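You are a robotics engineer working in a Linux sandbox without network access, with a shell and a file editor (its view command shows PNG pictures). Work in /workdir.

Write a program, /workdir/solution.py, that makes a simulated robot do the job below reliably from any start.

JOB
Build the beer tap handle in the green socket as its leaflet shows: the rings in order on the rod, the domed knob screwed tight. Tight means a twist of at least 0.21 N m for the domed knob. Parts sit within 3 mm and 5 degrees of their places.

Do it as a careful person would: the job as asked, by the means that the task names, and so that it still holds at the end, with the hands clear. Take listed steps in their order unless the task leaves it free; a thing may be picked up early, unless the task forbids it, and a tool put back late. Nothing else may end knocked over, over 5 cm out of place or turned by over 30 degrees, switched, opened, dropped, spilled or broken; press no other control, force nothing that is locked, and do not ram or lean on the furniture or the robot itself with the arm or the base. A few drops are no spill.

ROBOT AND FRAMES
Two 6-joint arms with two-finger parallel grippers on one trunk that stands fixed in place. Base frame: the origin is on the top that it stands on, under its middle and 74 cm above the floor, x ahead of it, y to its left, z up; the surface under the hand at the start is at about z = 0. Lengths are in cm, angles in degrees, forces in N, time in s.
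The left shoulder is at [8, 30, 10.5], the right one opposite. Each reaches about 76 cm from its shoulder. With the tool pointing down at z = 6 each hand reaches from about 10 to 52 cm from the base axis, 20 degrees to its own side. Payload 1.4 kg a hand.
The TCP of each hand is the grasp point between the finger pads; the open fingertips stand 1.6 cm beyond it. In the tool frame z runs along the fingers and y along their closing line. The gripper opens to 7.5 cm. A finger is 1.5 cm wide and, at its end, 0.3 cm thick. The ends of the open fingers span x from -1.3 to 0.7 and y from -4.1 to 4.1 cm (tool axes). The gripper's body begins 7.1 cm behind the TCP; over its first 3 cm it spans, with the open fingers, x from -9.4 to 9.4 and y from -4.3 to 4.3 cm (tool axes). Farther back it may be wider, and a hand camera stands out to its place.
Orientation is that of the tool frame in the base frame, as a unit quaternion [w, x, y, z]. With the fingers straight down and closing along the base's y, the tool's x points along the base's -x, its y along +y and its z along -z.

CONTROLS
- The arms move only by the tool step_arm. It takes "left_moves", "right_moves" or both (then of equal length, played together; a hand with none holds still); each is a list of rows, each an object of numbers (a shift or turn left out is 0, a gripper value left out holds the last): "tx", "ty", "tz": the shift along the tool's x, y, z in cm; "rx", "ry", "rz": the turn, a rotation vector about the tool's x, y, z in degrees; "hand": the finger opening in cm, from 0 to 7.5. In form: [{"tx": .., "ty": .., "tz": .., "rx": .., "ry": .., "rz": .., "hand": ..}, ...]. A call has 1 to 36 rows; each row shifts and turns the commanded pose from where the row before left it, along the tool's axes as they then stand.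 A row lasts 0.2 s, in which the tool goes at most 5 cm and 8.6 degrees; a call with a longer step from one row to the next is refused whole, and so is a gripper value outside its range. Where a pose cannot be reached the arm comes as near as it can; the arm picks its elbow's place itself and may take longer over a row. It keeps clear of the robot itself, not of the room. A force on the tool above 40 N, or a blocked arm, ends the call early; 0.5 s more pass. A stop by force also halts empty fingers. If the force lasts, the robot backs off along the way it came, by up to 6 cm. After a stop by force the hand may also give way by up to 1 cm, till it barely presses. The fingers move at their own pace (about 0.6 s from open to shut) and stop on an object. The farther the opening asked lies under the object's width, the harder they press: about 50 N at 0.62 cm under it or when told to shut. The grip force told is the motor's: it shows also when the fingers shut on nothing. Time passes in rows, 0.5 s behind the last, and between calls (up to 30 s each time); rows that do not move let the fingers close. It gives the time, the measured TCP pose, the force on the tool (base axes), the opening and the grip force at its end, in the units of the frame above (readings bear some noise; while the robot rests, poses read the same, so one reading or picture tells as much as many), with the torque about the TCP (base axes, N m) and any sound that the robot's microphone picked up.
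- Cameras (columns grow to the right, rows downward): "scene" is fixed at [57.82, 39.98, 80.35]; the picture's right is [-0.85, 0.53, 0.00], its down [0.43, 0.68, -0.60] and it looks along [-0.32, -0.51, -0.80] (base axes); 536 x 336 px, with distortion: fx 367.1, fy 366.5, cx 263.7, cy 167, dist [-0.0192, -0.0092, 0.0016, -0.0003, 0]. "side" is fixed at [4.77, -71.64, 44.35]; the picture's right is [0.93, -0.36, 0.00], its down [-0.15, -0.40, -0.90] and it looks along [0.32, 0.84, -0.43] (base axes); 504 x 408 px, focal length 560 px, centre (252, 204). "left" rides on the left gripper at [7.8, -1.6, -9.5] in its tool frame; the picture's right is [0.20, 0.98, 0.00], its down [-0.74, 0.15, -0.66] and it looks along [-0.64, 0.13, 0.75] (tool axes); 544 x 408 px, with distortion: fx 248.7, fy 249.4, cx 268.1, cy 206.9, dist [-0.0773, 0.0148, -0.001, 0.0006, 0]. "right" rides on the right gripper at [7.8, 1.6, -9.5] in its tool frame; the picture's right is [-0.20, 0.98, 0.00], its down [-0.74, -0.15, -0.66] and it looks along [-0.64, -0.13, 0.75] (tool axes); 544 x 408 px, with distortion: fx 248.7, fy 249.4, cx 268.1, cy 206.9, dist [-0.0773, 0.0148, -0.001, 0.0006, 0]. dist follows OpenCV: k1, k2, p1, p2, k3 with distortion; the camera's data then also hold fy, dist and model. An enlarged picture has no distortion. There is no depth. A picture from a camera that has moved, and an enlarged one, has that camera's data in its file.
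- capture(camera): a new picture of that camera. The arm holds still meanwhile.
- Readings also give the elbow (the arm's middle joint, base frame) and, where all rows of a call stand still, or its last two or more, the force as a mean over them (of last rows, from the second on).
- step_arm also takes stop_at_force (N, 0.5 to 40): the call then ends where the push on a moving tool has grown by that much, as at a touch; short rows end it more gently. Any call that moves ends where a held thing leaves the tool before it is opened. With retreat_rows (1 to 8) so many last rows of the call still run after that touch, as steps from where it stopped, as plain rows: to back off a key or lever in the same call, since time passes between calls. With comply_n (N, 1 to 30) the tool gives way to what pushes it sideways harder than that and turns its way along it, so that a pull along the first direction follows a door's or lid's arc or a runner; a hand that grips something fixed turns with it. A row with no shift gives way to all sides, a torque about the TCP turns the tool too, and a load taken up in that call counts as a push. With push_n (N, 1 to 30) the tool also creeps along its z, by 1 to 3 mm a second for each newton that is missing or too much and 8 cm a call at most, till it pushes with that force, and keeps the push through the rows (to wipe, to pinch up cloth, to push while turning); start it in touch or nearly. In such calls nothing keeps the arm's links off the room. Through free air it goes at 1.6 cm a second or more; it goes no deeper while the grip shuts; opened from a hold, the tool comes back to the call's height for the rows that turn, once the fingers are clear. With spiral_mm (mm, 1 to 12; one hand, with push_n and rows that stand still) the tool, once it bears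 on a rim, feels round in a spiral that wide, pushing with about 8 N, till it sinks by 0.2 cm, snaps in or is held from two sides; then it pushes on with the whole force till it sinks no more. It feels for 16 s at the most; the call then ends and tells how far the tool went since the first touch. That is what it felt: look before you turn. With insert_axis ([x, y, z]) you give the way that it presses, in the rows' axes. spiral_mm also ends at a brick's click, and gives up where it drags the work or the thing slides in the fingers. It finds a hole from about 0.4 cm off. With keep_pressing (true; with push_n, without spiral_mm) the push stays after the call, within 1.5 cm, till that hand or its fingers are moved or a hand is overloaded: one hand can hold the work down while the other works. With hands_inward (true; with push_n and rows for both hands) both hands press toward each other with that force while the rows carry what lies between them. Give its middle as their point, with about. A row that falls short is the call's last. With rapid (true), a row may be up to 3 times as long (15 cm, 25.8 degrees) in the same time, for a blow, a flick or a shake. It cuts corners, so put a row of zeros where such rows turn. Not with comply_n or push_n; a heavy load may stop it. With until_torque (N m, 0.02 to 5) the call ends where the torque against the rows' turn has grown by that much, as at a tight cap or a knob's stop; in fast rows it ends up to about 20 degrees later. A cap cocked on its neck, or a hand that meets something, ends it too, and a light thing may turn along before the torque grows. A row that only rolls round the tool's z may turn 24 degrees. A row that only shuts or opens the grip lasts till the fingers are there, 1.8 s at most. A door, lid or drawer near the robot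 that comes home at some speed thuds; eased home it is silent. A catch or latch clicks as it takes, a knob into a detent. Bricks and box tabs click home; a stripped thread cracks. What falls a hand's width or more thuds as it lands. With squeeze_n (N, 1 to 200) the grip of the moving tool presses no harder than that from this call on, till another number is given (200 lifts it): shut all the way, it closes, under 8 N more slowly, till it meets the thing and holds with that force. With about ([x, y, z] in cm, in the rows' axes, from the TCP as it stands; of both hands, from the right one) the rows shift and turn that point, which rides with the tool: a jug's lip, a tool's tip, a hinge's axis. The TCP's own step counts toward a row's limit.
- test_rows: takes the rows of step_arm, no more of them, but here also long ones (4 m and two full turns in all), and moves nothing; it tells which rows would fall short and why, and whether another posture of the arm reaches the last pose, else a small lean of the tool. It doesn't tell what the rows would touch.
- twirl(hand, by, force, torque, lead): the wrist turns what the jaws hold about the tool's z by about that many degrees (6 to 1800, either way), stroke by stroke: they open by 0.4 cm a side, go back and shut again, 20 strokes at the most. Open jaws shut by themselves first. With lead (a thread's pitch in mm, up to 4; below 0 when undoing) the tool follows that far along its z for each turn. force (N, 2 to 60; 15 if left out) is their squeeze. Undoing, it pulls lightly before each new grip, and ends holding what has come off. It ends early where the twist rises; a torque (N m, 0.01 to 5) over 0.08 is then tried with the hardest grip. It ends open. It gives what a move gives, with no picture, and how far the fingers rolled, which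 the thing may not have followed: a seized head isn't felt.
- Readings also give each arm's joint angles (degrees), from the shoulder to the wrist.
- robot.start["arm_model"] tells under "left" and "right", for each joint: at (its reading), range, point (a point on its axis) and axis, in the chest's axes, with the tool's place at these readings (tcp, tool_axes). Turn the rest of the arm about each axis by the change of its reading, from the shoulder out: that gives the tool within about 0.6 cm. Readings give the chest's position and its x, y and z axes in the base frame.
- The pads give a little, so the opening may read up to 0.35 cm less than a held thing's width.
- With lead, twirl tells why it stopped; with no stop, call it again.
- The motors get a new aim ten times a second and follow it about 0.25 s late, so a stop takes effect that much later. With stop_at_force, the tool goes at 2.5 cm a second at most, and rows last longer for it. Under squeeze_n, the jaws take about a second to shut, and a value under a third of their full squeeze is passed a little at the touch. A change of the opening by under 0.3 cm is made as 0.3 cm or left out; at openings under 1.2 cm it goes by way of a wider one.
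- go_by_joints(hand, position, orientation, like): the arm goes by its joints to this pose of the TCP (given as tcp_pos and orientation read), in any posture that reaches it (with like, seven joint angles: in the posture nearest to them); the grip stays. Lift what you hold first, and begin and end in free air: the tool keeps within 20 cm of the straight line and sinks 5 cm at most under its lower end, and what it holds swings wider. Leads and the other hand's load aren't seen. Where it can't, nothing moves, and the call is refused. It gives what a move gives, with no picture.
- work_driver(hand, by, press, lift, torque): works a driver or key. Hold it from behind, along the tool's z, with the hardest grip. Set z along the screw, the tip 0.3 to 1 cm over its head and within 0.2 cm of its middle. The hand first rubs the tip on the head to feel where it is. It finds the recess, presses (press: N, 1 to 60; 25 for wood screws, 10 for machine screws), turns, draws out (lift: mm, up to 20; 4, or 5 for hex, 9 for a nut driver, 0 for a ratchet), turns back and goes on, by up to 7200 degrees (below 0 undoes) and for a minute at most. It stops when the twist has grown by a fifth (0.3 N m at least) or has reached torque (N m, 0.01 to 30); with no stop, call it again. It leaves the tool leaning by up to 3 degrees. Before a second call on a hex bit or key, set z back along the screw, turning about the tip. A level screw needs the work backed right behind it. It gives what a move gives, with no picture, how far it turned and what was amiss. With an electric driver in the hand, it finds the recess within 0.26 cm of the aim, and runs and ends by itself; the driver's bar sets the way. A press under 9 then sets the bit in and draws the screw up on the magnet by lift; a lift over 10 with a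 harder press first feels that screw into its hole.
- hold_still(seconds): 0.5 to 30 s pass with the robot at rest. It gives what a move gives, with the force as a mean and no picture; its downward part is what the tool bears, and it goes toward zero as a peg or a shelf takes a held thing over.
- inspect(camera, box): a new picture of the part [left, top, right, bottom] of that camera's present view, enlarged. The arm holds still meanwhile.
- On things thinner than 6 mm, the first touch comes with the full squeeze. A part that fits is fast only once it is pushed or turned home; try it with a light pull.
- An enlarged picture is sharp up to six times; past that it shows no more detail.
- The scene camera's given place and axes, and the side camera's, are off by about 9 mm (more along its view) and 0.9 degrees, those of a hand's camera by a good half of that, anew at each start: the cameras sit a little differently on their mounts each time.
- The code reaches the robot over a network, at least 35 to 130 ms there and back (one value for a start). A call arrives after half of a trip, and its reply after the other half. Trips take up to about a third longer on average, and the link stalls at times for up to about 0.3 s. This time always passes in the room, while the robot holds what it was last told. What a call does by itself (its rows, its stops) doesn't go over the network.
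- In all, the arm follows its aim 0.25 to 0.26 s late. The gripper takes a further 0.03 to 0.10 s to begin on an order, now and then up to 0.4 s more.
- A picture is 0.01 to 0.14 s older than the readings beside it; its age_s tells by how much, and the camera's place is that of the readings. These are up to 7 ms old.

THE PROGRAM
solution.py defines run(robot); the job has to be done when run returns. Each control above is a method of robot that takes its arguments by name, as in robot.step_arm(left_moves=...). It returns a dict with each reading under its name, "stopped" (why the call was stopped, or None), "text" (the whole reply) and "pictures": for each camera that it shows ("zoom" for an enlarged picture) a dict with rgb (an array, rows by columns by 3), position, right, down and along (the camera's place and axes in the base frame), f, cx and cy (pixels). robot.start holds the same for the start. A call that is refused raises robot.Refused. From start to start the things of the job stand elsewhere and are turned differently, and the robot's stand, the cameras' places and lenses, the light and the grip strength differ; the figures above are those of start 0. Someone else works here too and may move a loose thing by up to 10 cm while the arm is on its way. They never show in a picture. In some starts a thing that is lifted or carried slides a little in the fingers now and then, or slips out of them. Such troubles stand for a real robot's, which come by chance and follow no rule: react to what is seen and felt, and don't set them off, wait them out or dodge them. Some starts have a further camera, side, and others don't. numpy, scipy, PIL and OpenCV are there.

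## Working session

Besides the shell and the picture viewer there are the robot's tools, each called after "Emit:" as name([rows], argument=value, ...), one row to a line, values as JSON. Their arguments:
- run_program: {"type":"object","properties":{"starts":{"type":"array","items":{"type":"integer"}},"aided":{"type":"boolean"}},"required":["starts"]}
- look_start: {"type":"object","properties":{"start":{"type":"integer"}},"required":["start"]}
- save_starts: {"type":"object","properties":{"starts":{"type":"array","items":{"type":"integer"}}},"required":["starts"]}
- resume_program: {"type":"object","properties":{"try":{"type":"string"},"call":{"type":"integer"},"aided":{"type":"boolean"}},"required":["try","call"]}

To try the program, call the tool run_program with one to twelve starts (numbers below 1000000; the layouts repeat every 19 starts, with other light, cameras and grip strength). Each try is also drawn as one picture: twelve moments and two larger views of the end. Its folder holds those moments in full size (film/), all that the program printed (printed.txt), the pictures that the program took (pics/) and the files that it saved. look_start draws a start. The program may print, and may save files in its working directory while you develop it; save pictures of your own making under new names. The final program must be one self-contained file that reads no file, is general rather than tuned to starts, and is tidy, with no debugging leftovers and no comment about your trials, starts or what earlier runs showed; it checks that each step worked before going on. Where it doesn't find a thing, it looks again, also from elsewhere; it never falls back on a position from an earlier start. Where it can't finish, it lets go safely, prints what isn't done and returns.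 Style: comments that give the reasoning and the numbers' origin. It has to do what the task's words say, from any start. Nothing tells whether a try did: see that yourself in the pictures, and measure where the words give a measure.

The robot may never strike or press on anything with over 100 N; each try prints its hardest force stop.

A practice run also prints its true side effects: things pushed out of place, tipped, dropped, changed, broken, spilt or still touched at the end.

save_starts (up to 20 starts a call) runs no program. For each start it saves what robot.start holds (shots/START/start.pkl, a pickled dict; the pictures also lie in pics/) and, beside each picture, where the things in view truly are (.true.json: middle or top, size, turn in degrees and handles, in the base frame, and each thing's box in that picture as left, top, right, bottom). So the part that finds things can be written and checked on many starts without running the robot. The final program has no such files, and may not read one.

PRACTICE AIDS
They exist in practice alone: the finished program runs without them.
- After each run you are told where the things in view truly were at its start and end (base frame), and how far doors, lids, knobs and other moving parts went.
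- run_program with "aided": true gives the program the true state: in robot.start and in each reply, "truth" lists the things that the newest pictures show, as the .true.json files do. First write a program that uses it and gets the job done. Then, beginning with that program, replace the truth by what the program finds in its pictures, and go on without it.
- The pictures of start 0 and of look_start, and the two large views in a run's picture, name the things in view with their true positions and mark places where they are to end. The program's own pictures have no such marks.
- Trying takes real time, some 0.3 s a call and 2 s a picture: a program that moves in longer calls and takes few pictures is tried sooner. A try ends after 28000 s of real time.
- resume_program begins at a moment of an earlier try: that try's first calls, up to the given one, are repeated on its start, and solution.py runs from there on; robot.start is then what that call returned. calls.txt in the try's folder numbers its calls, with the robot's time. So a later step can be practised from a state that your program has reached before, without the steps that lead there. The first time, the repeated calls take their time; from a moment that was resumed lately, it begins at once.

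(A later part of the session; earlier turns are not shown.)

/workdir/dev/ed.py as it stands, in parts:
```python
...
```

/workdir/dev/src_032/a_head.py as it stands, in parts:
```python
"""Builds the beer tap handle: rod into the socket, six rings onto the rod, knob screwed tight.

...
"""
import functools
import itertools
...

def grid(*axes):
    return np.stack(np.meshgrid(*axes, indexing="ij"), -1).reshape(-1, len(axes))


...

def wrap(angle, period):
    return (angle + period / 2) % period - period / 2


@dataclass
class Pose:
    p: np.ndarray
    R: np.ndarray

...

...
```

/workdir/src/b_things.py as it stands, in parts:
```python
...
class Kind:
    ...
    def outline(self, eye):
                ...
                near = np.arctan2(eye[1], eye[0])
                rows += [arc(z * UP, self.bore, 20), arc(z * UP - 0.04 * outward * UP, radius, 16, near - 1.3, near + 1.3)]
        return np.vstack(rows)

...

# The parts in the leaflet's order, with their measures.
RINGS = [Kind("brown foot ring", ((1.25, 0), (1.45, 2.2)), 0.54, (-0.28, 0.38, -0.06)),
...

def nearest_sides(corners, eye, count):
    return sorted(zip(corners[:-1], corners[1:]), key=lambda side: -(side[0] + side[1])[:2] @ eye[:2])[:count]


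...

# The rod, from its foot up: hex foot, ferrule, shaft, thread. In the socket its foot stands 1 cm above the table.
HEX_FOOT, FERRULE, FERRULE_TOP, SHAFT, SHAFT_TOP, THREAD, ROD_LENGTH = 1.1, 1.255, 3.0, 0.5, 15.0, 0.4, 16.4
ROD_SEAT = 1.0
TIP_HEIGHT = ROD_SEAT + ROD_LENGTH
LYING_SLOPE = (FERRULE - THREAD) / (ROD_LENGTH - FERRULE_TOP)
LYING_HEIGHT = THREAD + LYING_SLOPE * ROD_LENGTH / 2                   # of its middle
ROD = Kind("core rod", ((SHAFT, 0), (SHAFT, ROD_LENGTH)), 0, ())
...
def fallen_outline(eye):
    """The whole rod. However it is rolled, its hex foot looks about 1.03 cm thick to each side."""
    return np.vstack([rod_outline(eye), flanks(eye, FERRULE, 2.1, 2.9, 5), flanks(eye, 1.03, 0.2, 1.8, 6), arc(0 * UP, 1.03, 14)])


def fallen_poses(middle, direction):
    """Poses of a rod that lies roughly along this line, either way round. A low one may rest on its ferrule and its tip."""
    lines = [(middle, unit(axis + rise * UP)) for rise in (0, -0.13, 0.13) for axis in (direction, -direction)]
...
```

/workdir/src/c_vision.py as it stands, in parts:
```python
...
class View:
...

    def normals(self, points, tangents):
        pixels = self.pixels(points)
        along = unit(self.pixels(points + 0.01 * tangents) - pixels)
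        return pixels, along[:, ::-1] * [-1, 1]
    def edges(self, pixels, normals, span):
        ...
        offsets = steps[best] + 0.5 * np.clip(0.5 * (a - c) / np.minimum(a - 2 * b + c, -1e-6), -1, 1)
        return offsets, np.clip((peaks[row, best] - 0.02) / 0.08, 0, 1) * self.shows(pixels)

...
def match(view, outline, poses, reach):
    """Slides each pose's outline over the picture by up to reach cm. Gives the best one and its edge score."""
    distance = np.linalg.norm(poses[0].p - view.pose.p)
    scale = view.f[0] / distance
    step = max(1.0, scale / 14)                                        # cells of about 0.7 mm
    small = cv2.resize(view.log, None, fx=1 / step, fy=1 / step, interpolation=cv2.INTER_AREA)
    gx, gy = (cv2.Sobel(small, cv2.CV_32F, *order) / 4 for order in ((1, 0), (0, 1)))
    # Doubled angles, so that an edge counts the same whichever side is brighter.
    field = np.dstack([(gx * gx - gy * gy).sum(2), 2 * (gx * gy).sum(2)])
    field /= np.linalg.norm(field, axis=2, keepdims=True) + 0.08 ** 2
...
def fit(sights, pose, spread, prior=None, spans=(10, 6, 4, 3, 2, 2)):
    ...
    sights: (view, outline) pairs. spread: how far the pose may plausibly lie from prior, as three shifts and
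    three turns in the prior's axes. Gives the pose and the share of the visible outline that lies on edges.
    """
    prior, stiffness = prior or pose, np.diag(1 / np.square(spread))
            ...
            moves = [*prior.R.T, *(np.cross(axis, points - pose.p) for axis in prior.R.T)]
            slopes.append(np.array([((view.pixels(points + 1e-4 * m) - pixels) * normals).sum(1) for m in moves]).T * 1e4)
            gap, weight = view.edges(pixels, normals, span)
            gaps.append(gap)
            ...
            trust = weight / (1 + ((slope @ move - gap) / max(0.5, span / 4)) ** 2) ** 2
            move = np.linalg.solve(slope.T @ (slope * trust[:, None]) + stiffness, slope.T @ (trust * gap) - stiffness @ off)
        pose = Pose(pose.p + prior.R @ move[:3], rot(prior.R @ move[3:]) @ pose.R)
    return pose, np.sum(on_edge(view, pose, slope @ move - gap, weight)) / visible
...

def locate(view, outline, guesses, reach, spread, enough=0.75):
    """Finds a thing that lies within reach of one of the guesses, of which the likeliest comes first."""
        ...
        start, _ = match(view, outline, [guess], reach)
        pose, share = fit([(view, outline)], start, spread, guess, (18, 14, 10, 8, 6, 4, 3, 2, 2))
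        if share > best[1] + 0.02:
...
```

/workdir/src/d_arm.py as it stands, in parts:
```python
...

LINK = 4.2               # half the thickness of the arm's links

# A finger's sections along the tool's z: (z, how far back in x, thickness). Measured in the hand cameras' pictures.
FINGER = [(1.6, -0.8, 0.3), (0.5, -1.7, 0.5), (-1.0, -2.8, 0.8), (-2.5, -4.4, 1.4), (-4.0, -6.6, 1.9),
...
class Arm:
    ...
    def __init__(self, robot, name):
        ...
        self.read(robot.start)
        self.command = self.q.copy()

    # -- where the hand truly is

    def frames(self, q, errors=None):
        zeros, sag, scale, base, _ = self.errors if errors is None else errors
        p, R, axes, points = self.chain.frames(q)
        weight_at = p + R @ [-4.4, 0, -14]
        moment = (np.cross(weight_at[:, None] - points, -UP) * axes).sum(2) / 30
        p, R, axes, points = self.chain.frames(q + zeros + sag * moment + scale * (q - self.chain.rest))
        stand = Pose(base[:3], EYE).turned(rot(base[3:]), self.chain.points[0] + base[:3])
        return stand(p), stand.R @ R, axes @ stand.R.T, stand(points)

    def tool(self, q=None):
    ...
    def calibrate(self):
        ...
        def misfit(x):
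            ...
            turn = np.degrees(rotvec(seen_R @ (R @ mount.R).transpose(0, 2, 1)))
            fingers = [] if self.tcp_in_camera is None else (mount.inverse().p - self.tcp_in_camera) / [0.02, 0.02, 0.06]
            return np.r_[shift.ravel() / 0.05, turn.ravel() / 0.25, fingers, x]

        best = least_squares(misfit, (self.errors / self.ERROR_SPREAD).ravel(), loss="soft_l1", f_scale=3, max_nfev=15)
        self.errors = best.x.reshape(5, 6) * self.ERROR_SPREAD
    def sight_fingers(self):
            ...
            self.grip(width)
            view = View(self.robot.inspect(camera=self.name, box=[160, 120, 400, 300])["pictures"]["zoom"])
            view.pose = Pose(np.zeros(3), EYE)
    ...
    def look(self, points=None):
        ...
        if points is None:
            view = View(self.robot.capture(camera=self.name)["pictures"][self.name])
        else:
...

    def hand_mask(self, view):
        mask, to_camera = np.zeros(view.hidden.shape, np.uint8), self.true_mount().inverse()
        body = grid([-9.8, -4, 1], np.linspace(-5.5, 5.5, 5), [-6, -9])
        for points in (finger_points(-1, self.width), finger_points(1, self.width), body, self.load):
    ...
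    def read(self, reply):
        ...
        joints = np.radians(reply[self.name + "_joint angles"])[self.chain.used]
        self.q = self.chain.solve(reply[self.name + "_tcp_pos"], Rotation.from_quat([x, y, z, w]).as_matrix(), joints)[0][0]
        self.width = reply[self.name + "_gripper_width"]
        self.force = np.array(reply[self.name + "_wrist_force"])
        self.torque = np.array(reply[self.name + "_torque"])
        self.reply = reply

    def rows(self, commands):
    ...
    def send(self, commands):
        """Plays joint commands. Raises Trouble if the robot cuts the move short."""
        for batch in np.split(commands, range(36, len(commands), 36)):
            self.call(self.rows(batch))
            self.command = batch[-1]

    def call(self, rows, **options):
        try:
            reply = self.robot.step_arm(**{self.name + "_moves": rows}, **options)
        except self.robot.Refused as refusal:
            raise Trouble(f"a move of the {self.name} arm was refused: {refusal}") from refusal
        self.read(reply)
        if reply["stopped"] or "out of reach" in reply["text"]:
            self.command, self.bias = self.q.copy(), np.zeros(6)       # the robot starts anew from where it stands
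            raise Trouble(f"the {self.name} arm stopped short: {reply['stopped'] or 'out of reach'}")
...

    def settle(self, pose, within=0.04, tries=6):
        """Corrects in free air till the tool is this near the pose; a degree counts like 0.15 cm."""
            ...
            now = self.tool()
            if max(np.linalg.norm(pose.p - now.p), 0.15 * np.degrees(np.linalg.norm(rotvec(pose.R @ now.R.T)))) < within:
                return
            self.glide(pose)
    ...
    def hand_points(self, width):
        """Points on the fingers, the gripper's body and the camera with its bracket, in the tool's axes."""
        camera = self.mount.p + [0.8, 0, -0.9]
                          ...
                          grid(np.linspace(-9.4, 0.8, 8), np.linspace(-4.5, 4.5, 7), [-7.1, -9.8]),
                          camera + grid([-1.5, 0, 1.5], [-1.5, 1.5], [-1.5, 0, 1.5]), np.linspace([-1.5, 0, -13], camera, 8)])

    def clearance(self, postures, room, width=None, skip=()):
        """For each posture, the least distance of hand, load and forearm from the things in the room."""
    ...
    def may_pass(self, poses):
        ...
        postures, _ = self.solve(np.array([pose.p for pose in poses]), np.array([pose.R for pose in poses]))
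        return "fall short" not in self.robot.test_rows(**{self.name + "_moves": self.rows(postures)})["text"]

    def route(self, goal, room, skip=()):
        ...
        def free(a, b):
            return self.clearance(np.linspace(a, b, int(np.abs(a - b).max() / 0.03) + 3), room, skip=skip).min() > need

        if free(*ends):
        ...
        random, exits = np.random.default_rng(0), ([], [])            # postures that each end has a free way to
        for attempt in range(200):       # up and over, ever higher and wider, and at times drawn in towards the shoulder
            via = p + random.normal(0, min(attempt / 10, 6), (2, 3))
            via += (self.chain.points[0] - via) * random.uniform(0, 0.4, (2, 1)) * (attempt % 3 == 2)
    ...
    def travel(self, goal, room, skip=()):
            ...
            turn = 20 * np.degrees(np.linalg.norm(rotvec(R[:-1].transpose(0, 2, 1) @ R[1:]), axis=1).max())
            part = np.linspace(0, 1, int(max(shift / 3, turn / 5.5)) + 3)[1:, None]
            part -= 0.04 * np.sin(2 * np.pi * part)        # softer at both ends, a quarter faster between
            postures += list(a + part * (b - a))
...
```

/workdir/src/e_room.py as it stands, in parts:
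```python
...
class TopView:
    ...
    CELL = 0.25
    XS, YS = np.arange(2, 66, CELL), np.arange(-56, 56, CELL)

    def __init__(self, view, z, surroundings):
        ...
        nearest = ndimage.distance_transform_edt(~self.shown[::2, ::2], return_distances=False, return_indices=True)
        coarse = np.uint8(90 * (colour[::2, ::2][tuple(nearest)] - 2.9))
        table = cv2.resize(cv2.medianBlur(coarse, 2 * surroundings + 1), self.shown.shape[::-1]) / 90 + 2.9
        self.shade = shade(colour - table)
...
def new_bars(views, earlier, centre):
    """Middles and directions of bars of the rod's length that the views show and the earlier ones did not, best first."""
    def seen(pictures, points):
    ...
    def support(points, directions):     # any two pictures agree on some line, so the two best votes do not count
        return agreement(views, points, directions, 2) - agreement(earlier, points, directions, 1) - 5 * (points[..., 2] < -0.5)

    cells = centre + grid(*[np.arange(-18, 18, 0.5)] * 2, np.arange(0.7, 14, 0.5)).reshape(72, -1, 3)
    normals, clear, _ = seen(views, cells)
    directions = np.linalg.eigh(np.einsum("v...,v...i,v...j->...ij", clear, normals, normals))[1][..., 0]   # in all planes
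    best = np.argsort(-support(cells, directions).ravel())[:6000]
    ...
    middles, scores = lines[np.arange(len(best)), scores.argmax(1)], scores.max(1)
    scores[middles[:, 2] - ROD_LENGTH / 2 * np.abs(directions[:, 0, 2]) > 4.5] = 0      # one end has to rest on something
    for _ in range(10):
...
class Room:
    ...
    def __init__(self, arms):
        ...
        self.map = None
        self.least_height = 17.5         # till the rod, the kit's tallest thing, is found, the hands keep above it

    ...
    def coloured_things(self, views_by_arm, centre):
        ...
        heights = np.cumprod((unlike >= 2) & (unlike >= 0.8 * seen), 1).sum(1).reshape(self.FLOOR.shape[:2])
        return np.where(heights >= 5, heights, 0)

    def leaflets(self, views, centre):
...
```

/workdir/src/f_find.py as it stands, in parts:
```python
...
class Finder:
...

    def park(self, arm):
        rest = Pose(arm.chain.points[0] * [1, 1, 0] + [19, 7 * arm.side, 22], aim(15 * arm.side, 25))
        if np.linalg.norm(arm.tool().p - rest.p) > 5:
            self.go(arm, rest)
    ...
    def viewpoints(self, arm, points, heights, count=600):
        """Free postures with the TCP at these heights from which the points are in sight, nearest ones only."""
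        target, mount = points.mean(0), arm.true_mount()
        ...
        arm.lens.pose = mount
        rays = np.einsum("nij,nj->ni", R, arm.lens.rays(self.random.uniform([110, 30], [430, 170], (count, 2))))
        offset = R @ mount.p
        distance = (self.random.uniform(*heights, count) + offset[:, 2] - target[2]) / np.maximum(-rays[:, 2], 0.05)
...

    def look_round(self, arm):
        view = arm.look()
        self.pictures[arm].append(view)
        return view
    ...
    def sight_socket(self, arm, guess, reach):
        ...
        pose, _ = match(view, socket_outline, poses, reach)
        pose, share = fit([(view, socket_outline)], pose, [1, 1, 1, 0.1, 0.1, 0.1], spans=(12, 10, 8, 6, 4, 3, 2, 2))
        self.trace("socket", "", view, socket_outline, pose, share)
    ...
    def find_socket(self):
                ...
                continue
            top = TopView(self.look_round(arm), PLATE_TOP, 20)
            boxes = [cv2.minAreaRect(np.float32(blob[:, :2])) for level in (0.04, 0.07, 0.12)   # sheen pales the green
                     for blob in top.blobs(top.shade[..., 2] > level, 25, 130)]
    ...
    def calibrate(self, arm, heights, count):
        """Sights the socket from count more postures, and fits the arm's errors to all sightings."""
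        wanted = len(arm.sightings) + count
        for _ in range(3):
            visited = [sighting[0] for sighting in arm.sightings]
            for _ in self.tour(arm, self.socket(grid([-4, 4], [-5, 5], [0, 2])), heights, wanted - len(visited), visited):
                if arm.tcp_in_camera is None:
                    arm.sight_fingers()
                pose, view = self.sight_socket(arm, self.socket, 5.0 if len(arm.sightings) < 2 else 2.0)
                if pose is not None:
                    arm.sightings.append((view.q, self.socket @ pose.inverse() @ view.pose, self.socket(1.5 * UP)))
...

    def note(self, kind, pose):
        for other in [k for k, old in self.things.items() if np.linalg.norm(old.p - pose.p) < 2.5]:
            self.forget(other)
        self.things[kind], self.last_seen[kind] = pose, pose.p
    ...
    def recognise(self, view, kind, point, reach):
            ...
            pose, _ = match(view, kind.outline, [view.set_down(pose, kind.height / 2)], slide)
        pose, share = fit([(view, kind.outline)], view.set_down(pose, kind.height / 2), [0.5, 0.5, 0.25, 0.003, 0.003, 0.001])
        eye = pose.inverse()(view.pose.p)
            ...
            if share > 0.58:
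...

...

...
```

```bash
cd /workdir && sed -n '/STAGED stop/,$p' runs/048_start104/trace.txt | cut -c1-120 | awk 'NR<12 || NR%4==0' | head -50; sed -n '/STAGED drop from 4.2/,$p' runs/048_start100/trace.txt | cut -c1-140 | head -50
```

```text
>>> [552 620s] Trouble with the domed knob: STAGED stop.
[552 620s] -- recover
[558 v130 r] sits domed 0.53 lean 0.1 yaw -0 at [ 0.    0.05 16.25] err [ 0.    0.05 -0.65] t0
[566] knob h 16.30 T -0.03 F [ 0.7 -1.4  0.5] w 3.08
[567] knob h 16.30 T -0.04 F [-1.8 -0.6 -0.4] w 3.08
[568] knob h 16.30 T -0.02 F [-2.7 -2.8  0.5] w 3.08
[569] knob h 16.30 T 0.01 F [-3.4 -1.5  0.2] w 3.08
[570] knob h 16.30 T 0.01 F [-3.4 -3.   0. ] w 3.08
[571] knob h 16.30 T 0.01 F [-3.5 -3.   0.1] w 3.08
[572] knob h 16.30 T 0.00 F [-4.8 -2.6 -0.1] w 3.08
[573] knob h 16.30 T 0.00 F [-3.5 -3.4  0.4] w 3.08
[574] knob h 16.30 T 0.00 F [-2.4 -2.4 -0.1] w 3.08
[584] knob h 16.30 T 0.00 F [ 0.6 -1.6  2.8] w 3.08
[588] knob h 16.30 T -0.04 F [4.4 0.2 3.6] w 3.08
[592] knob h 16.30 T -0.04 F [-0.3 -0.6  0.7] w 3.08
[596] knob h 16.30 T -0.03 F [-2.8 -1.9 -0.5] w 3.08
[600] knob h 16.30 T -0.03 F [-2.1 -2.4 -0.1] w 3.08
[604] knob h 16.30 T 0.01 F [-4.  -3.3  0.1] w 3.08
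[614] knob h 16.30 T 0.01 F [3.5 0.3 3.4] w 3.08
[618] knob h 16.30 T 0.01 F [ 2.9 -0.8  5. ] w 3.08
[622] knob h 16.30 T 0.02 F [-0.9 -1.2  2.4] w 3.08
[626] knob h 16.30 T -0.01 F [-2.5 -2.1 -2.3] w 3.08
[630] knob h 16.30 T -0.03 F [-2.5 -2.2 -1.4] w 3.08
[639] knob h 16.30 T 0.05 F [ 3.3 -0.1  3.3] w 3.06
[643] knob h 16.30 T -0.03 F [ 1.  -0.9  3.1] w 3.06
[647] knob h 16.30 T 0.01 F [ 5.  -0.3  5. ] w 3.06
[651] knob h 16.30 T -0.02 F [-2.4 -2.2  1. ] w 3.06
[655] knob h 16.30 T 0.00 F [-3.  -3.3  0.1] w 3.06
[659] knob h 16.30 T -0.06 F [-1.6 -3.8 -0.1] w 3.06
[668] knob h 16.30 T -0.01 F [3.7 0.1 4.5] w 3.08
[672] knob h 16.30 T -0.06 F [ 4.8 -0.9  4.8] w 3.08
[676] knob h 16.30 T -0.02 F [-0.3 -0.6  0. ] w 3.08
[680] knob h 16.30 T -0.02 F [-3.2 -2.4  0.9] w 3.08
[684] knob h 16.30 T -0.01 F [-1.9 -2.7  0.4] w 3.08
[692] knob h 16.30 T -0.03 F [4.2 0.1 3.6] w 3.08
[696] knob h 16.30 T -0.02 F [3.6 0.4 1.8] w 3.08
[700] knob h 16.30 T 0.02 F [2.5 0.2 2.9] w 3.08
[704] knob h 16.30 T 0.04 F [-2.6 -1.  -0.6] w 3.08
[708] knob h 16.30 T -0.01 F [-3.3 -2.9  0.2] w 3.08
[712] knob h 16.30 T -0.02 F [-2.9 -2.2  0. ] w 3.08
[722] knob h 16.30 T 0.03 F [ 3.7 -0.2  3. ] w 3.06
[726] knob h 16.30 T 0.05 F [3.6 1.4 4.4] w 3.08
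[730] knob h 16.30 T -0.01 F [-0.9 -1.8  4.1] w 3.06
[734] knob h 16.30 T -0.02 F [-1.9 -1.6  0. ] w 3.08
[738] knob h 16.30 T 0.00 F [-3.5 -2.5  0.7] w 3.06
[746] knob h 16.30 T -0.01 F [ 4.3 -1.2  2.9] w 3.08
[750] knob h 16.30 T -0.06 F [ 2.2 -1.1  2.3] w 3.08
[754] knob h 16.30 T -0.01 F [-1.9 -1.1 -0.3] w 3.08
[758] knob h 16.30 T 0.01 F [-3.4 -2.6  0.6] w 3.08
[762] knob h 16.30 T 0.01 F [-2.1 -2.1 -0.8] w 3.08
>>> [786 846s] Trouble with the domed knob: STAGED drop from 4.2 -> [41.5, -21.4, 1.5] tilt 108.
[786 846s] -- recover
[793 v328 r] sits domed 0.05 lean 0.1 yaw -0 at [-0.02  0.   16.14] err [-4.42  6.13 16.24] t108
[795 v329 r] sits domed 0.19 lean 0.1 yaw -0 at [ 0.05  0.2  16.9 ] err [-4.35  6.34 17.  ] t108
[795 857s] -- search   12
[798 v331 r] recognise domed 0.49 lean 0.0 yaw 0 odd 4.9 at [ 4.22  2.02 -0.09] err [-0.18  8.16  0.01] t108
[799 v332 r] recognise domed 0.45 lean 0.0 yaw -0 odd 0.7 at [ 4.45 -6.21 -0.13] err [ 0.05 -0.08 -0.03] t108
[800 v333 r] recognise domed 0.34 lean 0.0 yaw -0 odd 2.6 at [ 1.72  0.96 -0.03] err [-2.67  7.09  0.07] t108
[801 v334 r] recognise domed 0.26 lean 0.0 yaw 0 odd 16.9 at [13.74  6.38  0.03] err [ 9.34 12.51  0.13] t108
[802 v335 r] recognise domed 0.22 lean 0.0 yaw 0 odd 8.6 at [-1.65  2.13  0.01] err [-6.05  8.27  0.11] t108
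[803 v336 r] recognise domed 0.29 lean 0.0 yaw -0 odd 4.2 at [ 6.34 33.17  0.04] err [ 1.94 39.31  0.14] t108
[804 v337 r] recognise domed 0.26 lean 0.0 yaw 0 odd 5.4 at [ 20.58 -20.81   0.01] err [ 16.19 -14.68   0.11] t108
[805 v338 r] recognise domed 0.08 lean 0.0 yaw -0 odd 4.2 at [ -2.98 -27.51  -0.02] err [ -7.38 -21.37   0.08] t108
[806 v339 r] recognise domed 0.19 lean 0.0 yaw 0 odd 10.4 at [ 17.19 -32.53   0.02] err [ 12.8  -26.4    0.12] t108
[809 v341 r] recognise domed 0.53 lean 0.0 yaw -0 odd 7.2 at [ 6.43 -4.75 -0.01] err [2.03 1.38 0.09] t108
[810 v342 r] recognise domed 0.39 lean 0.0 yaw -0 odd 10.1 at [-2.11  2.19 -0.  ] err [-6.51  8.32  0.1 ] t108
[811 v343 r] recognise domed 0.39 lean 0.0 yaw 0 odd 6.2 at [ 16.68 -11.09   0.01] err [12.28 -4.96  0.11] t108
[812 v344 r] recognise domed 0.12 lean 0.0 yaw -0 odd 4.5 at [-7.73  3.32  0.02] err [-12.13   9.45   0.12] t108
[813 v345 r] recognise domed 0.09 lean 0.0 yaw 0 odd 4.3 at [-6.22 15.56 -0.  ] err [-10.61  21.69   0.1 ] t108
[814 v346 r] recognise domed 0.03 lean 0.0 yaw 0 odd 3.7 at [-16.22  17.41  -0.01] err [-20.62  23.55   0.09] t108
[817 v348 r] recognise domed 0.44 lean 0.0 yaw -0 odd 23.4 at [ 2.98  0.56 -0.01] err [-1.42  6.69  0.09] t108
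[818 v349 r] recognise domed 0.34 lean 0.0 yaw 0 odd 0.2 at [ 4.1  -6.59  0.01] err [-0.3  -0.46  0.11] t108
[819 v350 r] recognise domed 0.28 lean 0.0 yaw -0 odd 12.6 at [-2.48  2.57 -0.08] err [-6.88  8.7   0.02] t108
[820 v351 r] recognise domed 0.30 lean 0.0 yaw -0 odd 6.1 at [ -4.75 -35.5   -0.  ] err [ -9.15 -29.37   0.1 ] t108
[821 v352 r] recognise domed 0.20 lean 0.0 yaw -0 odd 4.6 at [  0.88 -26.98  -0.02] err [ -3.52 -20.85   0.08] t108
[822 v353 r] recognise domed 0.17 lean 0.0 yaw 0 odd 5.1 at [ 19.9  -20.89   0.  ] err [ 15.5  -14.76   0.1 ] t108
[825 v355 r] recognise domed 0.38 lean 0.0 yaw -0 odd 7.8 at [ 3.83  1.58 -0.05] err [-0.56  7.72  0.05] t108
[826 v356 r] recognise domed 0.48 lean 0.0 yaw 0 odd 0.4 at [ 4.12 -6.12 -0.03] err [-0.28  0.01  0.07] t108
[827 v357 r] recognise domed 0.33 lean 0.0 yaw -0 odd 26.9 at [ 0.29 34.12  0.04] err [-4.11 40.26  0.14] t108
[828 v358 r] recognise domed 0.34 lean 0.0 yaw 0 odd 12.0 at [-3.    2.88 -0.  ] err [-7.39  9.01  0.1 ] t108
[829 v359 r] recognise domed 0.42 lean 0.0 yaw 0 odd 7.6 at [ 3.79  1.58 -0.  ] err [-0.61  7.71  0.1 ] t108
[830 v360 r] recognise domed 0.17 lean 0.0 yaw 0 odd 4.2 at [-6.5  -1.65  0.01] err [-10.9    4.48   0.11] t108
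[833 v362 r] recognise domed 0.38 lean 0.0 yaw -0 odd 4.6 at [-1.9  42.98  0.01] err [-6.3  49.11  0.11] t108
[834 v363 r] recognise domed 0.05 lean 0.0 yaw -0 odd 4.6 at [-8.54 16.92  0.01] err [-12.94  23.05   0.11] t108
[835 v364 r] recognise domed 0.36 lean 0.0 yaw -0 odd 3.3 at [ 6.42 39.25 -0.01] err [ 2.02 45.38  0.09] t108
[838 v366 r] recognise domed 0.47 lean 0.0 yaw -0 odd 2.5 at [5.86 9.13 0.05] err [ 1.46 15.26  0.15] t108
[839 v367 r] recognise domed 0.70 lean 0.0 yaw -0 odd 0.0 at [ 4.06 -6.66  0.07] err [-0.34 -0.52  0.17] t108
[840 v368 r] recognise domed 0.38 lean 0.0 yaw 0 odd 1.1 at [ 20.12 -31.58  -0.02] err [ 15.72 -25.44   0.08] t108
[841 v369 r] recognise domed 0.31 lean 0.0 yaw 0 odd 3.1 at [0.48 0.23 0.05] err [-3.92  6.37  0.15] t108
[842 v370 r] recognise domed 0.19 lean 0.0 yaw -0 odd 4.9 at [ 21.05 -18.95   0.01] err [ 16.65 -12.82   0.11] t108
[843 v371 r] recognise domed 0.22 lean 0.0 yaw -0 odd 8.1 at [ -6.43 -37.32   0.01] err [-10.83 -31.19   0.11] t108
[844 v372 r] recognise domed 0.22 lean 0.0 yaw -0 odd 9.3 at [-28.5  -10.61  -0.01] err [-32.9   -4.48   0.09] t108
[845 v373 r] recognise domed 0.33 lean 0.0 yaw -0 odd 4.9 at [  1.96 -33.22   0.08] err [ -2.44 -27.09   0.18] t108
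[846 v374 r] recognise domed 0.42 lean 0.0 yaw 0 odd 4.5 at [ -8.77 -33.39   0.01] err [-13.16 -27.26   0.11] t108
[850 v375 r] recognise domed 0.53 lean 0.0 yaw 0 odd 0.6 at [ 4.17 -6.42 -0.01] err [-0.23 -0.29  0.09] t108
[850 889s] -- pick right domed knob 100 35
   sink 0.51 of 0.50..0.50 F[ 1.1 -1.1  0.9]
[858 v376 r] in hand domed 0.59 lean 24.7 yaw 100 at [ 4.08 -6.93  4.37] err [-0.61 -0.35  0.42] t108
[858 896s] -- put_down right domed knob 
[860 v377 r] recognise domed 0.17 lean 0.0 yaw 0 odd 5.4 at [-10.16 -15.88   0.06] err [-3.88  0.35 -3.54] t103
```

```bash
cd /workdir && ls -d runs/02[0-9]_* runs/03[0-2]_* runs/047_* | wc -l; grep -H "Trouble\|STOP\|SOUND" runs/02[4-9]_*/trace.txt runs/03[0-2]_*/trace.txt runs/047_*/trace.txt | grep -v "runs/02[67]" | sed 's#runs/##; s#/trace.txt##' | cut -c1-170 | awk '{k=$1; sub(/:.*/,"",k); c[k]++; if(c[k]<=3) print}' | head -90
```

```text
68
024_start44:>>> [252 276s] Trouble with the black ring: the left arm finds no free way.
024_start44:>>> [258 283s] Trouble with the black ring: the left arm finds no free way.
024_start44:>>> [264 290s] Trouble with the black ring: the left arm finds no free way.
024_start55:>>> [200 213s] Trouble with the brown foot ring: the brown foot ring keeps changing its place.
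024_start55:>>> [289 290s] Trouble with the brown foot ring: the brown foot ring keeps changing its place.
024_start55:>>> [377 365s] Trouble with the brown foot ring: the brown foot ring keeps changing its place.
025_start57:>>> [93 112s] Trouble with the core rod: no free way to hold the rod over the socket.
025_start57:>>> [97 116s] Trouble with the core rod: no free way to hold the rod over the socket.
025_start57:>>> [101 119s] Trouble with the core rod: no free way to hold the rod over the socket.
025_start60:STOP 346 stopped in row 3 (right hand): the held thing left the tool; the commanded pose is now the measured one
025_start60:>>> [346 390s] Trouble with the oak shoulder ring: the right arm stopped short: stopped in row 3 (right hand): the held thing left the tool; the commanded pos
025_start60:STOP 381 stopped in row 4 (right hand): the held thing left the tool; the commanded pose is now the measured one
028_start77:>>> [333 372s] Trouble with the oak shoulder ring: the oak shoulder ring is not seen in the fingers.
028_start78:>>> [392 370s] Trouble with the label barrel: the label barrel is not seen in the fingers.
028_start79:>>> [160 179s] Trouble with the core rod: the rod's foot is not seen under the hand.
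028_start79:>>> [289 330s] Trouble with the core rod: the rod's foot does not enter the socket.
028_start79:>>> [408 465s] Trouble with the core rod: the rod's foot is not seen under the hand.
028_start80:>>> [320 342s] Trouble with the oak shoulder ring: the oak shoulder ring is not seen in the fingers.
028_start80:>>> [353 385s] Trouble with the oak shoulder ring: the oak shoulder ring is not seen in the fingers.
028_start80:>>> [385 426s] Trouble with the oak shoulder ring: the oak shoulder ring is not seen in the fingers.
028_start83:>>> [331 369s] Trouble with the oak shoulder ring: the oak shoulder ring is not seen in the fingers.
028_start87:>>> [78 83s] Trouble with the core rod: the right arm finds no free way.
028_start88:>>> [334 374s] Trouble with the oak shoulder ring: the oak shoulder ring is not seen in the fingers.
028_start89:>>> [353 372s] Trouble with the oak shoulder ring: the oak shoulder ring is not seen in the fingers.
028_start90:>>> [388 457s] Trouble with the oak shoulder ring: the oak shoulder ring is not seen in the fingers.
030_start77:STOP 303 stopped in row 5 (right hand): the held thing left the tool; the commanded pose is now the measured one
030_start77:>>> [303 333s] Trouble with the oak shoulder ring: the right arm stopped short: stopped in row 5 (right hand): the held thing left the tool; the commanded pos
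030_start96:STOP 338 stopped in row 5 (right hand): the held thing left the tool; the commanded pose is now the measured one
030_start96:>>> [338 337s] Trouble with the oak shoulder ring: the right arm stopped short: stopped in row 5 (right hand): the held thing left the tool; the commanded pos
032_start103:STOP 103 stopped in row 9 (right hand): the held thing left the tool; the commanded pose is now the measured one
032_start103:>>> [103 119s] Trouble with the core rod: the right arm stopped short: stopped in row 9 (right hand): the held thing left the tool; the commanded pose is now
032_start103:>>> [126 155s] Trouble with the core rod: the rod was not seen in its holder.
032_start106:STOP 333 stopped in row 5 (right hand): the held thing left the tool; the commanded pose is now the measured one
032_start106:>>> [333 365s] Trouble with the oak shoulder ring: the right arm stopped short: stopped in row 5 (right hand): the held thing left the tool; the commanded po
```

```bash
cd /workdir && cp -r src dev/src_048; awk 'length>120{print FILENAME":"FNR": "length}' src/*.py; python3 - <<'E'
import pickle,glob
for f in sorted(glob.glob('/workdir/shots/*/start.pkl'))[:18:3]:
    s=pickle.load(open(f,'rb')); print(s['left_tcp_pos'],s['right_tcp_pos'],s['right_orientation'],list(s['pictures']))
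E
python3 -m pyflakes solution.py 2>&1 | head
```

```text
src/b_things.py:29: 123
src/b_things.py:115: 130
src/b_things.py:119: 124
src/c_vision.py:171: 122
src/c_vision.py:181: 125
src/d_arm.py:142: 121
src/d_arm.py:195: 124
src/d_arm.py:254: 121
src/d_arm.py:270: 126
src/d_arm.py:302: 121
src/e_room.py:50: 122
src/e_room.py:60: 128
src/e_room.py:64: 123
src/e_room.py:70: 122
src/f_find.py:122: 122
src/f_find.py:151: 126
src/f_find.py:167: 131
src/f_find.py:271: 122
src/g_job.py:77: 121
src/g_job.py:139: 123
src/g_job.py:181: 122
src/g_job.py:186: 121
src/g_job.py:189: 124
src/g_job.py:223: 127
src/g_job.py:247: 124
src/g_job.py:253: 131
src/g_job.py:290: 122
src/g_job.py:345: 121
src/g_job.py:353: 121
src/g_job.py:426: 126
src/g_job.py:501: 123
src/g_job.py:526: 126
src/g_job.py:560: 139
src/g_job.py:561: 122
[39.66, 29.5, 12.95] [39.61, -29.53, 12.77] [-0.005, 0.001, 1.0, 0.004] ['scene', 'right', 'left', 'side']
[39.7, 29.52, 13.16] [39.57, -29.5, 12.83] [-0.006, 0.001, 1.0, 0.004] ['scene', 'right', 'left', 'side']
[39.6, 29.5, 12.19] [39.3, -29.51, 12.59] [-0.015, -0.001, 1.0, 0.004] ['scene', 'right', 'left', 'side']
[39.63, 29.5, 12.06] [39.64, -29.59, 12.4] [-0.01, 0.001, 1.0, 0.003] ['scene', 'right', 'left', 'side']
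[39.57, 29.5, 12.1] [39.8, -29.52, 12.37] [-0.006, 0.0, 1.0, 0.004] ['scene', 'right', 'left', 'side']
[39.59, 29.51, 12.14] [39.65, -29.56, 12.42] [-0.01, 0.002, 1.0, 0.003] ['scene', 'right', 'left', 'side']
python3.13: No module named pyflakes
```

```bash
cd /workdir && cat > /tmp/e2.py <<'E'
exec(open('/workdir/dev/ed.py').read())
# ---- head
between(A,'"""Builds the beer','import functools','''"""Builds the beer tap handle: the rod into the socket, six rings onto the rod, the knob screwed tight.

The arms' readings are some degrees off, while a ring has under a millimetre of play on the rod. So each arm is first
calibrated with its hand camera on the socket, which is screwed down. Things are found by fitting their outlines to
the edges in enlarged pictures. Every part is measured again in the fingers, lowered by feel, and looked at in its
place before the next one is fetched.

A fit is judged by its share: the part of the outline that lies on edges. A thing in plain view has 0.7 to 0.95, and
mere clutter seldom over 0.4; the limits lie between, and lower where the place is known beforehand.

Lengths are in cm, forces in N; angles are in radians unless a name or comment says degrees.
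"""
''')
sub(A,'''def grid(*axes):
''','''def grid(*axes):
    """All combinations of the values along these axes, one to a row."""
''')
sub(A,'''def wrap(angle, period):
    return (angle + period / 2) % period - period / 2

''','''def wrap(angle, period):
    return (angle + period / 2) % period - period / 2


def first(entry):
    return entry[0]

''')
sub(A,'''class Pose:
    p:''','''class Pose:
    """A place and axes. Calling it takes points from its own frame to the outer one; @ chains two poses."""
    p:''')

# ---- vision
sub(C,'''        small = cv2.resize''' if False else '''    distance = np.linalg.norm(poses[0].p - view.pose.p)
    scale = view.f[0] / distance
''','''    scale = view.f[0] / np.linalg.norm(poses[0].p - view.pose.p)       # pixels to the cm
''')
sub(C,'''    # Doubled angles, so that an edge counts the same whichever side is brighter.
''','''    # Doubled angles, so that an edge counts the same whichever side is brighter. A step of 8 % counts half.
''')
sub(C,'''            slopes.append(np.array([((view.pixels(points + 1e-4 * m) - pixels) * normals).sum(1) for m in moves]).T * 1e4)
''','''            shifts = [(view.pixels(points + 1e-4 * move) - pixels) / 1e-4 for move in moves]
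            slopes.append((np.array(shifts) * normals).sum(2).T)
''')
sub(C,'''            move = np.linalg.solve(slope.T @ (slope * trust[:, None]) + stiffness, slope.T @ (trust * gap) - stiffness @ off)
''','''            pull = slope.T @ (trust * gap) - stiffness @ off
            move = np.linalg.solve(slope.T @ (slope * trust[:, None]) + stiffness, pull)
''')
sub(C,'''    three turns in the prior's axes. Gives the pose and the share of the visible outline that lies on edges.
''','''    three turns in the prior's axes. spans: how many pixels away an edge is sought, pass by pass.
    Gives the pose and its share.
''')
sub(C,'''        return offsets, np.clip((peaks[row, best] - 0.02) / 0.08, 0, 1) * self.shows(pixels)''',
'''        weights = np.clip((peaks[row, best] - 0.02) / 0.08, 0, 1)      # grain makes steps of 2 %; 10 % is plain
        return offsets, weights * self.shows(pixels)''')
sub(C,'''    def normals(self, points, tangents):
''','''    def normals(self, points, tangents):
        """The pixels of an outline's points, and the directions across it there."""
''')
sub(C,'''def locate(view''','''WIDE_SPANS = (12, 10, 8, 6, 4, 3, 2, 2)


def locate(view''')
sub(C,"guess, (18, 14, 10, 8, 6, 4, 3, 2, 2))","guess, (18, 14, *WIDE_SPANS[1:]))")
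for f in (D,F): sub(f,"spans=(12, 10, 8, 6, 4, 3, 2, 2)","spans=WIDE_SPANS")

# ---- things
sub(B,'''                rows += [arc(z * UP, self.bore, 20), arc(z * UP - 0.04 * outward * UP, radius, 16, near - 1.3, near + 1.3)]
''','''                rows.append(arc(z * UP, self.bore, 20))
                rows.append(arc((z - 0.04 * outward) * UP, radius, 16, near - 1.3, near + 1.3))
''')
sub(B,"# The parts in the leaflet's order, with their measures.","# The parts in the leaflet's order. All of the kit's measures and colours are taken from enlarged pictures of it.")
sub(B,'''    return np.vstack([rod_outline(eye), flanks(eye, FERRULE, 2.1, 2.9, 5), flanks(eye, 1.03, 0.2, 1.8, 6), arc(0 * UP, 1.03, 14)])
''','''    return np.vstack([rod_outline(eye), flanks(eye, FERRULE, 2.1, 2.9, 5), flanks(eye, 1.03, 0.2, 1.8, 6),
                      arc(0 * UP, 1.03, 14)])
''')
sub(B,'''"""Poses of a rod that lies roughly along this line, either way round. A low one may rest on its ferrule and its tip."""''',
'''"""Poses of a rod that lies roughly along this line, either way round. A low one may rest on ferrule and tip."""''')
sub(B,'''# The rod, from its foot up: hex foot, ferrule, shaft, thread. In the socket its foot stands 1 cm above the table.
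''','''# The rod's radii and heights, from its foot up: hex foot, ferrule, shaft, thread.
''')
sub(B,'''ROD_SEAT = 1.0
''','''ROD_SEAT = 1.0                                                         # the floor of the socket's hole
''')
sub(B,'''LYING_SLOPE = (FERRULE - THREAD) / (ROD_LENGTH - FERRULE_TOP)
''','''LYING_SLOPE = (FERRULE - THREAD) / (ROD_LENGTH - FERRULE_TOP)          # on the table
''')
sub(B,'''def nearest_sides(corners, eye, count):
''','''def nearest_sides(corners, eye, count):
    """The sides of a level polygon that face the eye most."""
''')

# ---- arm
sub(D,'''            fingers = [] if self.tcp_in_camera is None else (mount.inverse().p - self.tcp_in_camera) / [0.02, 0.02, 0.06]
''','''            fingers = []
            if self.tcp_in_camera is not None:             # a picture tells distance less well than direction
                fingers = (mount.inverse().p - self.tcp_in_camera) / [0.02, 0.02, 0.06]
''')
sub(D,'''        self.q = self.chain.solve(reply[self.name + "_tcp_pos"], Rotation.from_quat([x, y, z, w]).as_matrix(), joints)[0][0]
''','''        axes = Rotation.from_quat([x, y, z, w]).as_matrix()
        self.q = self.chain.solve(reply[self.name + "_tcp_pos"], axes, joints)[0][0]
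''')
sub(D,'''        self.reply = reply
''','')
sub(D,'''            if max(np.linalg.norm(pose.p - now.p), 0.15 * np.degrees(np.linalg.norm(rotvec(pose.R @ now.R.T)))) < within:
''','''            turn = np.degrees(np.linalg.norm(rotvec(pose.R @ now.R.T)))
            if max(np.linalg.norm(pose.p - now.p), 0.15 * turn) < within:
''')
sub(D,'''                          camera + grid([-1.5, 0, 1.5], [-1.5, 1.5], [-1.5, 0, 1.5]), np.linspace([-1.5, 0, -13], camera, 8)])
''','''                          camera + grid([-1.5, 0, 1.5], [-1.5, 1.5], [-1.5, 0, 1.5]),
                          np.linspace([-1.5, 0, -13], camera, 8)])
''')
sub(D,'''            return self.clearance(np.linspace(a, b, int(np.abs(a - b).max() / 0.03) + 3), room, skip=skip).min() > need
''','''            postures = np.linspace(a, b, int(np.abs(a - b).max() / 0.03) + 3)     # the hand moves about 1 cm a step
            return self.clearance(postures, room, skip=skip).min() > need
''')
sub(D,'''        for attempt in range(200):       # up and over, ever higher and wider, and at times drawn in towards the shoulder
''','''        for attempt in range(200):       # up and over, ever higher and wider, at times drawn in towards the shoulder
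''')
sub(D,'''        try:
            reply = self.robot.step_arm(**{self.name + "_moves": rows}, **options)
        except self.robot.Refused as refusal:
            raise Trouble(f"a move of the {self.name} arm was refused: {refusal}") from refusal
        self.read(reply)
''','''        reply = self.ask("step_arm", **{self.name + "_moves": rows}, **options)
        self.read(reply)
''')
sub(D,'''        self.command = self.q.copy()

    # -- where the hand truly is

    def frames(self, q, errors=None):
''','''        self.command = self.q.copy()

    def ask(self, control, **arguments):
        try:
            return getattr(self.robot, control)(**arguments)
        except self.robot.Refused as refusal:
            raise Trouble(f"{control} was refused for the {self.name} arm: {refusal}") from refusal

    # -- where the hand truly is

    def frames(self, q, errors=None):
        """As the chain's, with the errors. The hand's weight acts at the middle of its body, on a lever of some 30 cm."""
''')
sub(D,"As the chain's, with the errors. The hand's weight acts at the middle of its body, on a lever of some 30 cm.","As the chain's, with the errors. The sag is that of the hand's weight on a lever of 30 cm.")
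sub(D,'self.robot.inspect(camera=','self.ask("inspect", camera=')
sub(D,'self.robot.capture(camera=','self.ask("capture", camera=')
sub(D,'self.robot.test_rows(**','self.ask("test_rows", **')
sub(D,'''    def settle(self''','''    def rise(self, height, pace=0.7):
        """Straight up by this much, or as far as the wrist allows."""
        now, heights = self.tool(), np.linspace(0, height, int(height / pace) + 2)[1:]
        postures, slack = self.solve(now.p + np.outer(heights, UP), now.R, self.q)
        if slack[0] >= 0:
            self.follow(postures[np.minimum.accumulate(slack) >= 0])

    def withdraw(self):
        """Straight up over the rod's height, wherever that may stand: it can be between the fingers."""
        place = self.tool().p
        self.glide(Pose(np.r_[place[:2], HIGH[0]], aim(self.bearing(place), 22)))

    def settle(self''')
sub(D,'''LINK = 4.2               # half the thickness of the arm's links
''','''LINK = 4.2               # half the thickness of the arm's links
HIGH = (21.5, 23)        # heights of the TCP: from where the fingertips clear the rod by 2.5 cm to the wrist's limit
''')
sub(D,'''    def hand_mask(self, view):
''','''    def hand_mask(self, view):
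        """Where fingers, palm and load cover the picture."""
''')
sub(D,'''    def call(self, rows, **options):
''','''    def call(self, rows, **options):
        """One call of step_arm."""
''') if False else None
sub(D,'''            part = np.linspace(0, 1, int(max(shift / 3, turn / 5.5)) + 3)[1:, None]
''','''            part = np.linspace(0, 1, int(max(shift / 3, turn / 5.5)) + 3)[1:, None]    # a row may have 5 cm, 8.6 deg
''')
sub(D,'''        """Points on the fingers, the gripper's body and the camera with its bracket, in the tool's axes."""''',
'''        """Points on the fingers, the gripper's body (as described) and the camera with its bracket, in tool axes."""''')
sub(D,'''        for batch in np.split(commands, range(36, len(commands), 36)):
''','''        for batch in np.split(commands, range(36, len(commands), 36)):         # a call takes 36 rows
''')

# ---- room
sub(E,'''    """Middles and directions of bars of the rod's length that the views show and the earlier ones did not, best first."""''',
'''    """Middles and directions of bars as long as the rod that the views show and the earlier ones don't; best first."""''')
sub(E,'''        return agreement(views, points, directions, 2) - agreement(earlier, points, directions, 1) - 5 * (points[..., 2] < -0.5)
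''','''        gain = agreement(views, points, directions, 2) - agreement(earlier, points, directions, 1)
        return gain - 5 * (points[..., 2] < -0.5)
''')
sub(E,'''    cells = centre + grid(*[np.arange(-18, 18, 0.5)] * 2, np.arange(0.7, 14, 0.5)).reshape(72, -1, 3)
''','''    cells = centre + grid(*[np.arange(-18, 18, 0.5)] * 2, np.arange(0.7, 14, 0.5)).reshape(72, -1, 3)
    # A bar lies in the planes of all pictures, so its direction is the one most nearly square to their normals.
''')
sub(E,"normals, normals))[1][..., 0]   # in all planes","normals, normals))[1][..., 0]")
sub(E,"> 4.5] = 0      # one end has to rest on something","> 4.5] = 0     # one end rests on something")
sub(E,'''        self.least_height = 17.5         # till''','''        self.least_height = TIP_HEIGHT   # till''')
sub(E,'''    XS, YS = np.arange(2, 66, CELL), np.arange(-56, 56, CELL)
''','''    XS, YS = np.arange(2, 66, CELL), np.arange(-56, 56, CELL)          # a little more than the hands reach
''')
sub(E,'''        coarse = np.uint8(90 * (colour[::2, ::2][tuple(nearest)] - 2.9))
''','''        coarse = np.uint8(90 * (colour[::2, ::2][tuple(nearest)] - 2.9))       # the median filter needs bytes
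''')
sub(E,'''        return np.where(heights >= 5, heights, 0)
''','''        return np.where(heights >= 5, heights, 0)                     # the hands pass over lower things anyway
''')

# ---- finder
sub(F,"(21.5, 23)","HIGH")
sub(F,'''            for _ in self.tour(arm, self.socket(grid([-4, 4], [-5, 5], [0, 2])), heights, wanted - len(visited), visited):
''','''            for _ in self.tour(arm, plate, heights, wanted - len(visited), visited):
''')
sub(F,'''        wanted = len(arm.sightings) + count
''','''        wanted, plate = len(arm.sightings) + count, self.socket(grid([-4, 4], [-5, 5], [0, 2]))
''')
sub(F,'''                pose, view = self.sight_socket(arm, self.socket, 5.0 if len(arm.sightings) < 2 else 2.0)
''','''                # Six degrees of error at 45 cm make 5 cm; two sightings take most of that away.
                pose, view = self.sight_socket(arm, self.socket, 5.0 if len(arm.sightings) < 2 else 2.0)
''')
sub(F,'''        pose, share = fit([(view, kind.outline)], view.set_down(pose, kind.height / 2), [0.5, 0.5, 0.25, 0.003, 0.003, 0.001])
''','''        pose = view.set_down(pose, kind.height / 2)
        pose, share = fit([(view, kind.outline)], pose, [0.5, 0.5, 0.25, 0.003, 0.003, 0.001])
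''')
sub(F,'''            pose, share = fit([(view, holder_outline)], pose, [0.5, 0.5, 0.3, 0.003, 0.003, 0.1], spans=WIDE_SPANS)
''','''            pose, share = fit([(view, holder_outline)], pose, [0.5, 0.5, 0.3, 0.003, 0.003, 0.1], spans=WIDE_SPANS)
''')
sub(F,'''                self.holder = pose
                self.room.posts.update(holder=(*pose.p[:2], 3.2, HOLDER_TOP), rod=(*pose.p[:2], 4.5, 17))
''','''                self.holder, self.last_seen[ROD] = pose, pose.p * [1, 1, 0]
                # The rod may lean in it, with its tip up to 4.5 cm aside.
                self.room.posts.update(holder=(*pose.p[:2], 3.2, HOLDER_TOP), rod=(*pose.p[:2], 4.5, 17))
''')
sub(F,'''        place = arm.tool().p
        arm.glide(Pose(np.r_[place[:2], 22], aim(arm.bearing(place), 25)))       # straight up, out of its way
''','''        arm.withdraw()
''')
between(F,'''        bars = [bar for bar in new_bars''','''        fits = [self.study_rod(fallen''','''        bars = list(new_bars(views, self.pictures[arm][:14], centre)) if views else []
        # The leaflet has printed bars of its own.
        bars = [bar for bar in bars if self.room.distance(bar[0][None], ["table", *self.room.posts])[0] > 1]
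''')
sub(F,"max(fits, key=lambda entry: entry[0]","max(fits, key=first")
sub(F,'''            if views: self.trace(''','''            views and self.trace(''')
sub(F,'''    def look_round(self, arm):
''','''    def look_round(self, arm):
        """Takes a whole picture and keeps it for the map."""
''')
sub(F,'''    def note(self, kind, pose):
''','''    def note(self, kind, pose):
        """Two parts cannot stand nearer than 2.5 cm, so one that was noted there before has gone."""
''')
sub(F,'''        rays = np.einsum("nij,nj->ni", R, arm.lens.rays(self.random.uniform([110, 30], [430, 170], (count, 2))))
''','''        pixels = self.random.uniform([110, 30], [430, 170], (count, 2))        # the fingers fill the lower half
        rays = np.einsum("nij,nj->ni", R, arm.lens.rays(pixels))
''')
sub(F,'''        """Free postures with the TCP at these heights from which the points are in sight, nearest ones only."""''',
'''        """Free postures, with the TCP at these heights, from which the points are in sight; the nearer ones only."""''')
sub(F,'''        spots = [*top.spots(3.7)[:12], *(top.spots(5.2)[:5] if self.holder is None else [])]
''','''        # The circles pass 1.6 cm outside the widest part and 1 cm outside the holder's corners.
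        spots = [*top.spots(3.7)[:12], *(top.spots(5.2)[:5] if self.holder is None else [])]
''')
sub(F,'''            top = TopView(self.look_round(arm), PLATE_TOP, 20)
''','''            top = TopView(self.look_round(arm), PLATE_TOP, 20)                 # the plate has 62 square cm
''')
sub(F,'''            gain, posture, arm = left if left[0] > 2 * right[0] and self.left.ready() else right
''','''            # A change of arms takes long, so the left one has to offer twice as much.
            gain, posture, arm = left if left[0] > 2 * right[0] and self.left.ready() else right
''')
sub(F,'''    def park(self, arm):
''','''    def park(self, arm):
        """Draws the hand back and outward, above all that stands on the table."""
''')
sub(F,'''    def place_of(self, kind):
        if not self.search(lambda: kind in self.things, self.last_seen.get(kind, self.socket.p), 12):
''','''    def place_of(self, kind):
        """The part's pose. If it is not known it is sought, first within the 10 cm that someone may have moved it."""
        if not self.search(lambda: kind in self.things, self.last_seen.get(kind, self.socket.p), 12):
''')
E
python3 /tmp/e2.py && awk 'length>120{print FILENAME":"FNR": "length}' src/[a-f]*.py
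```

```text
(no output)
```

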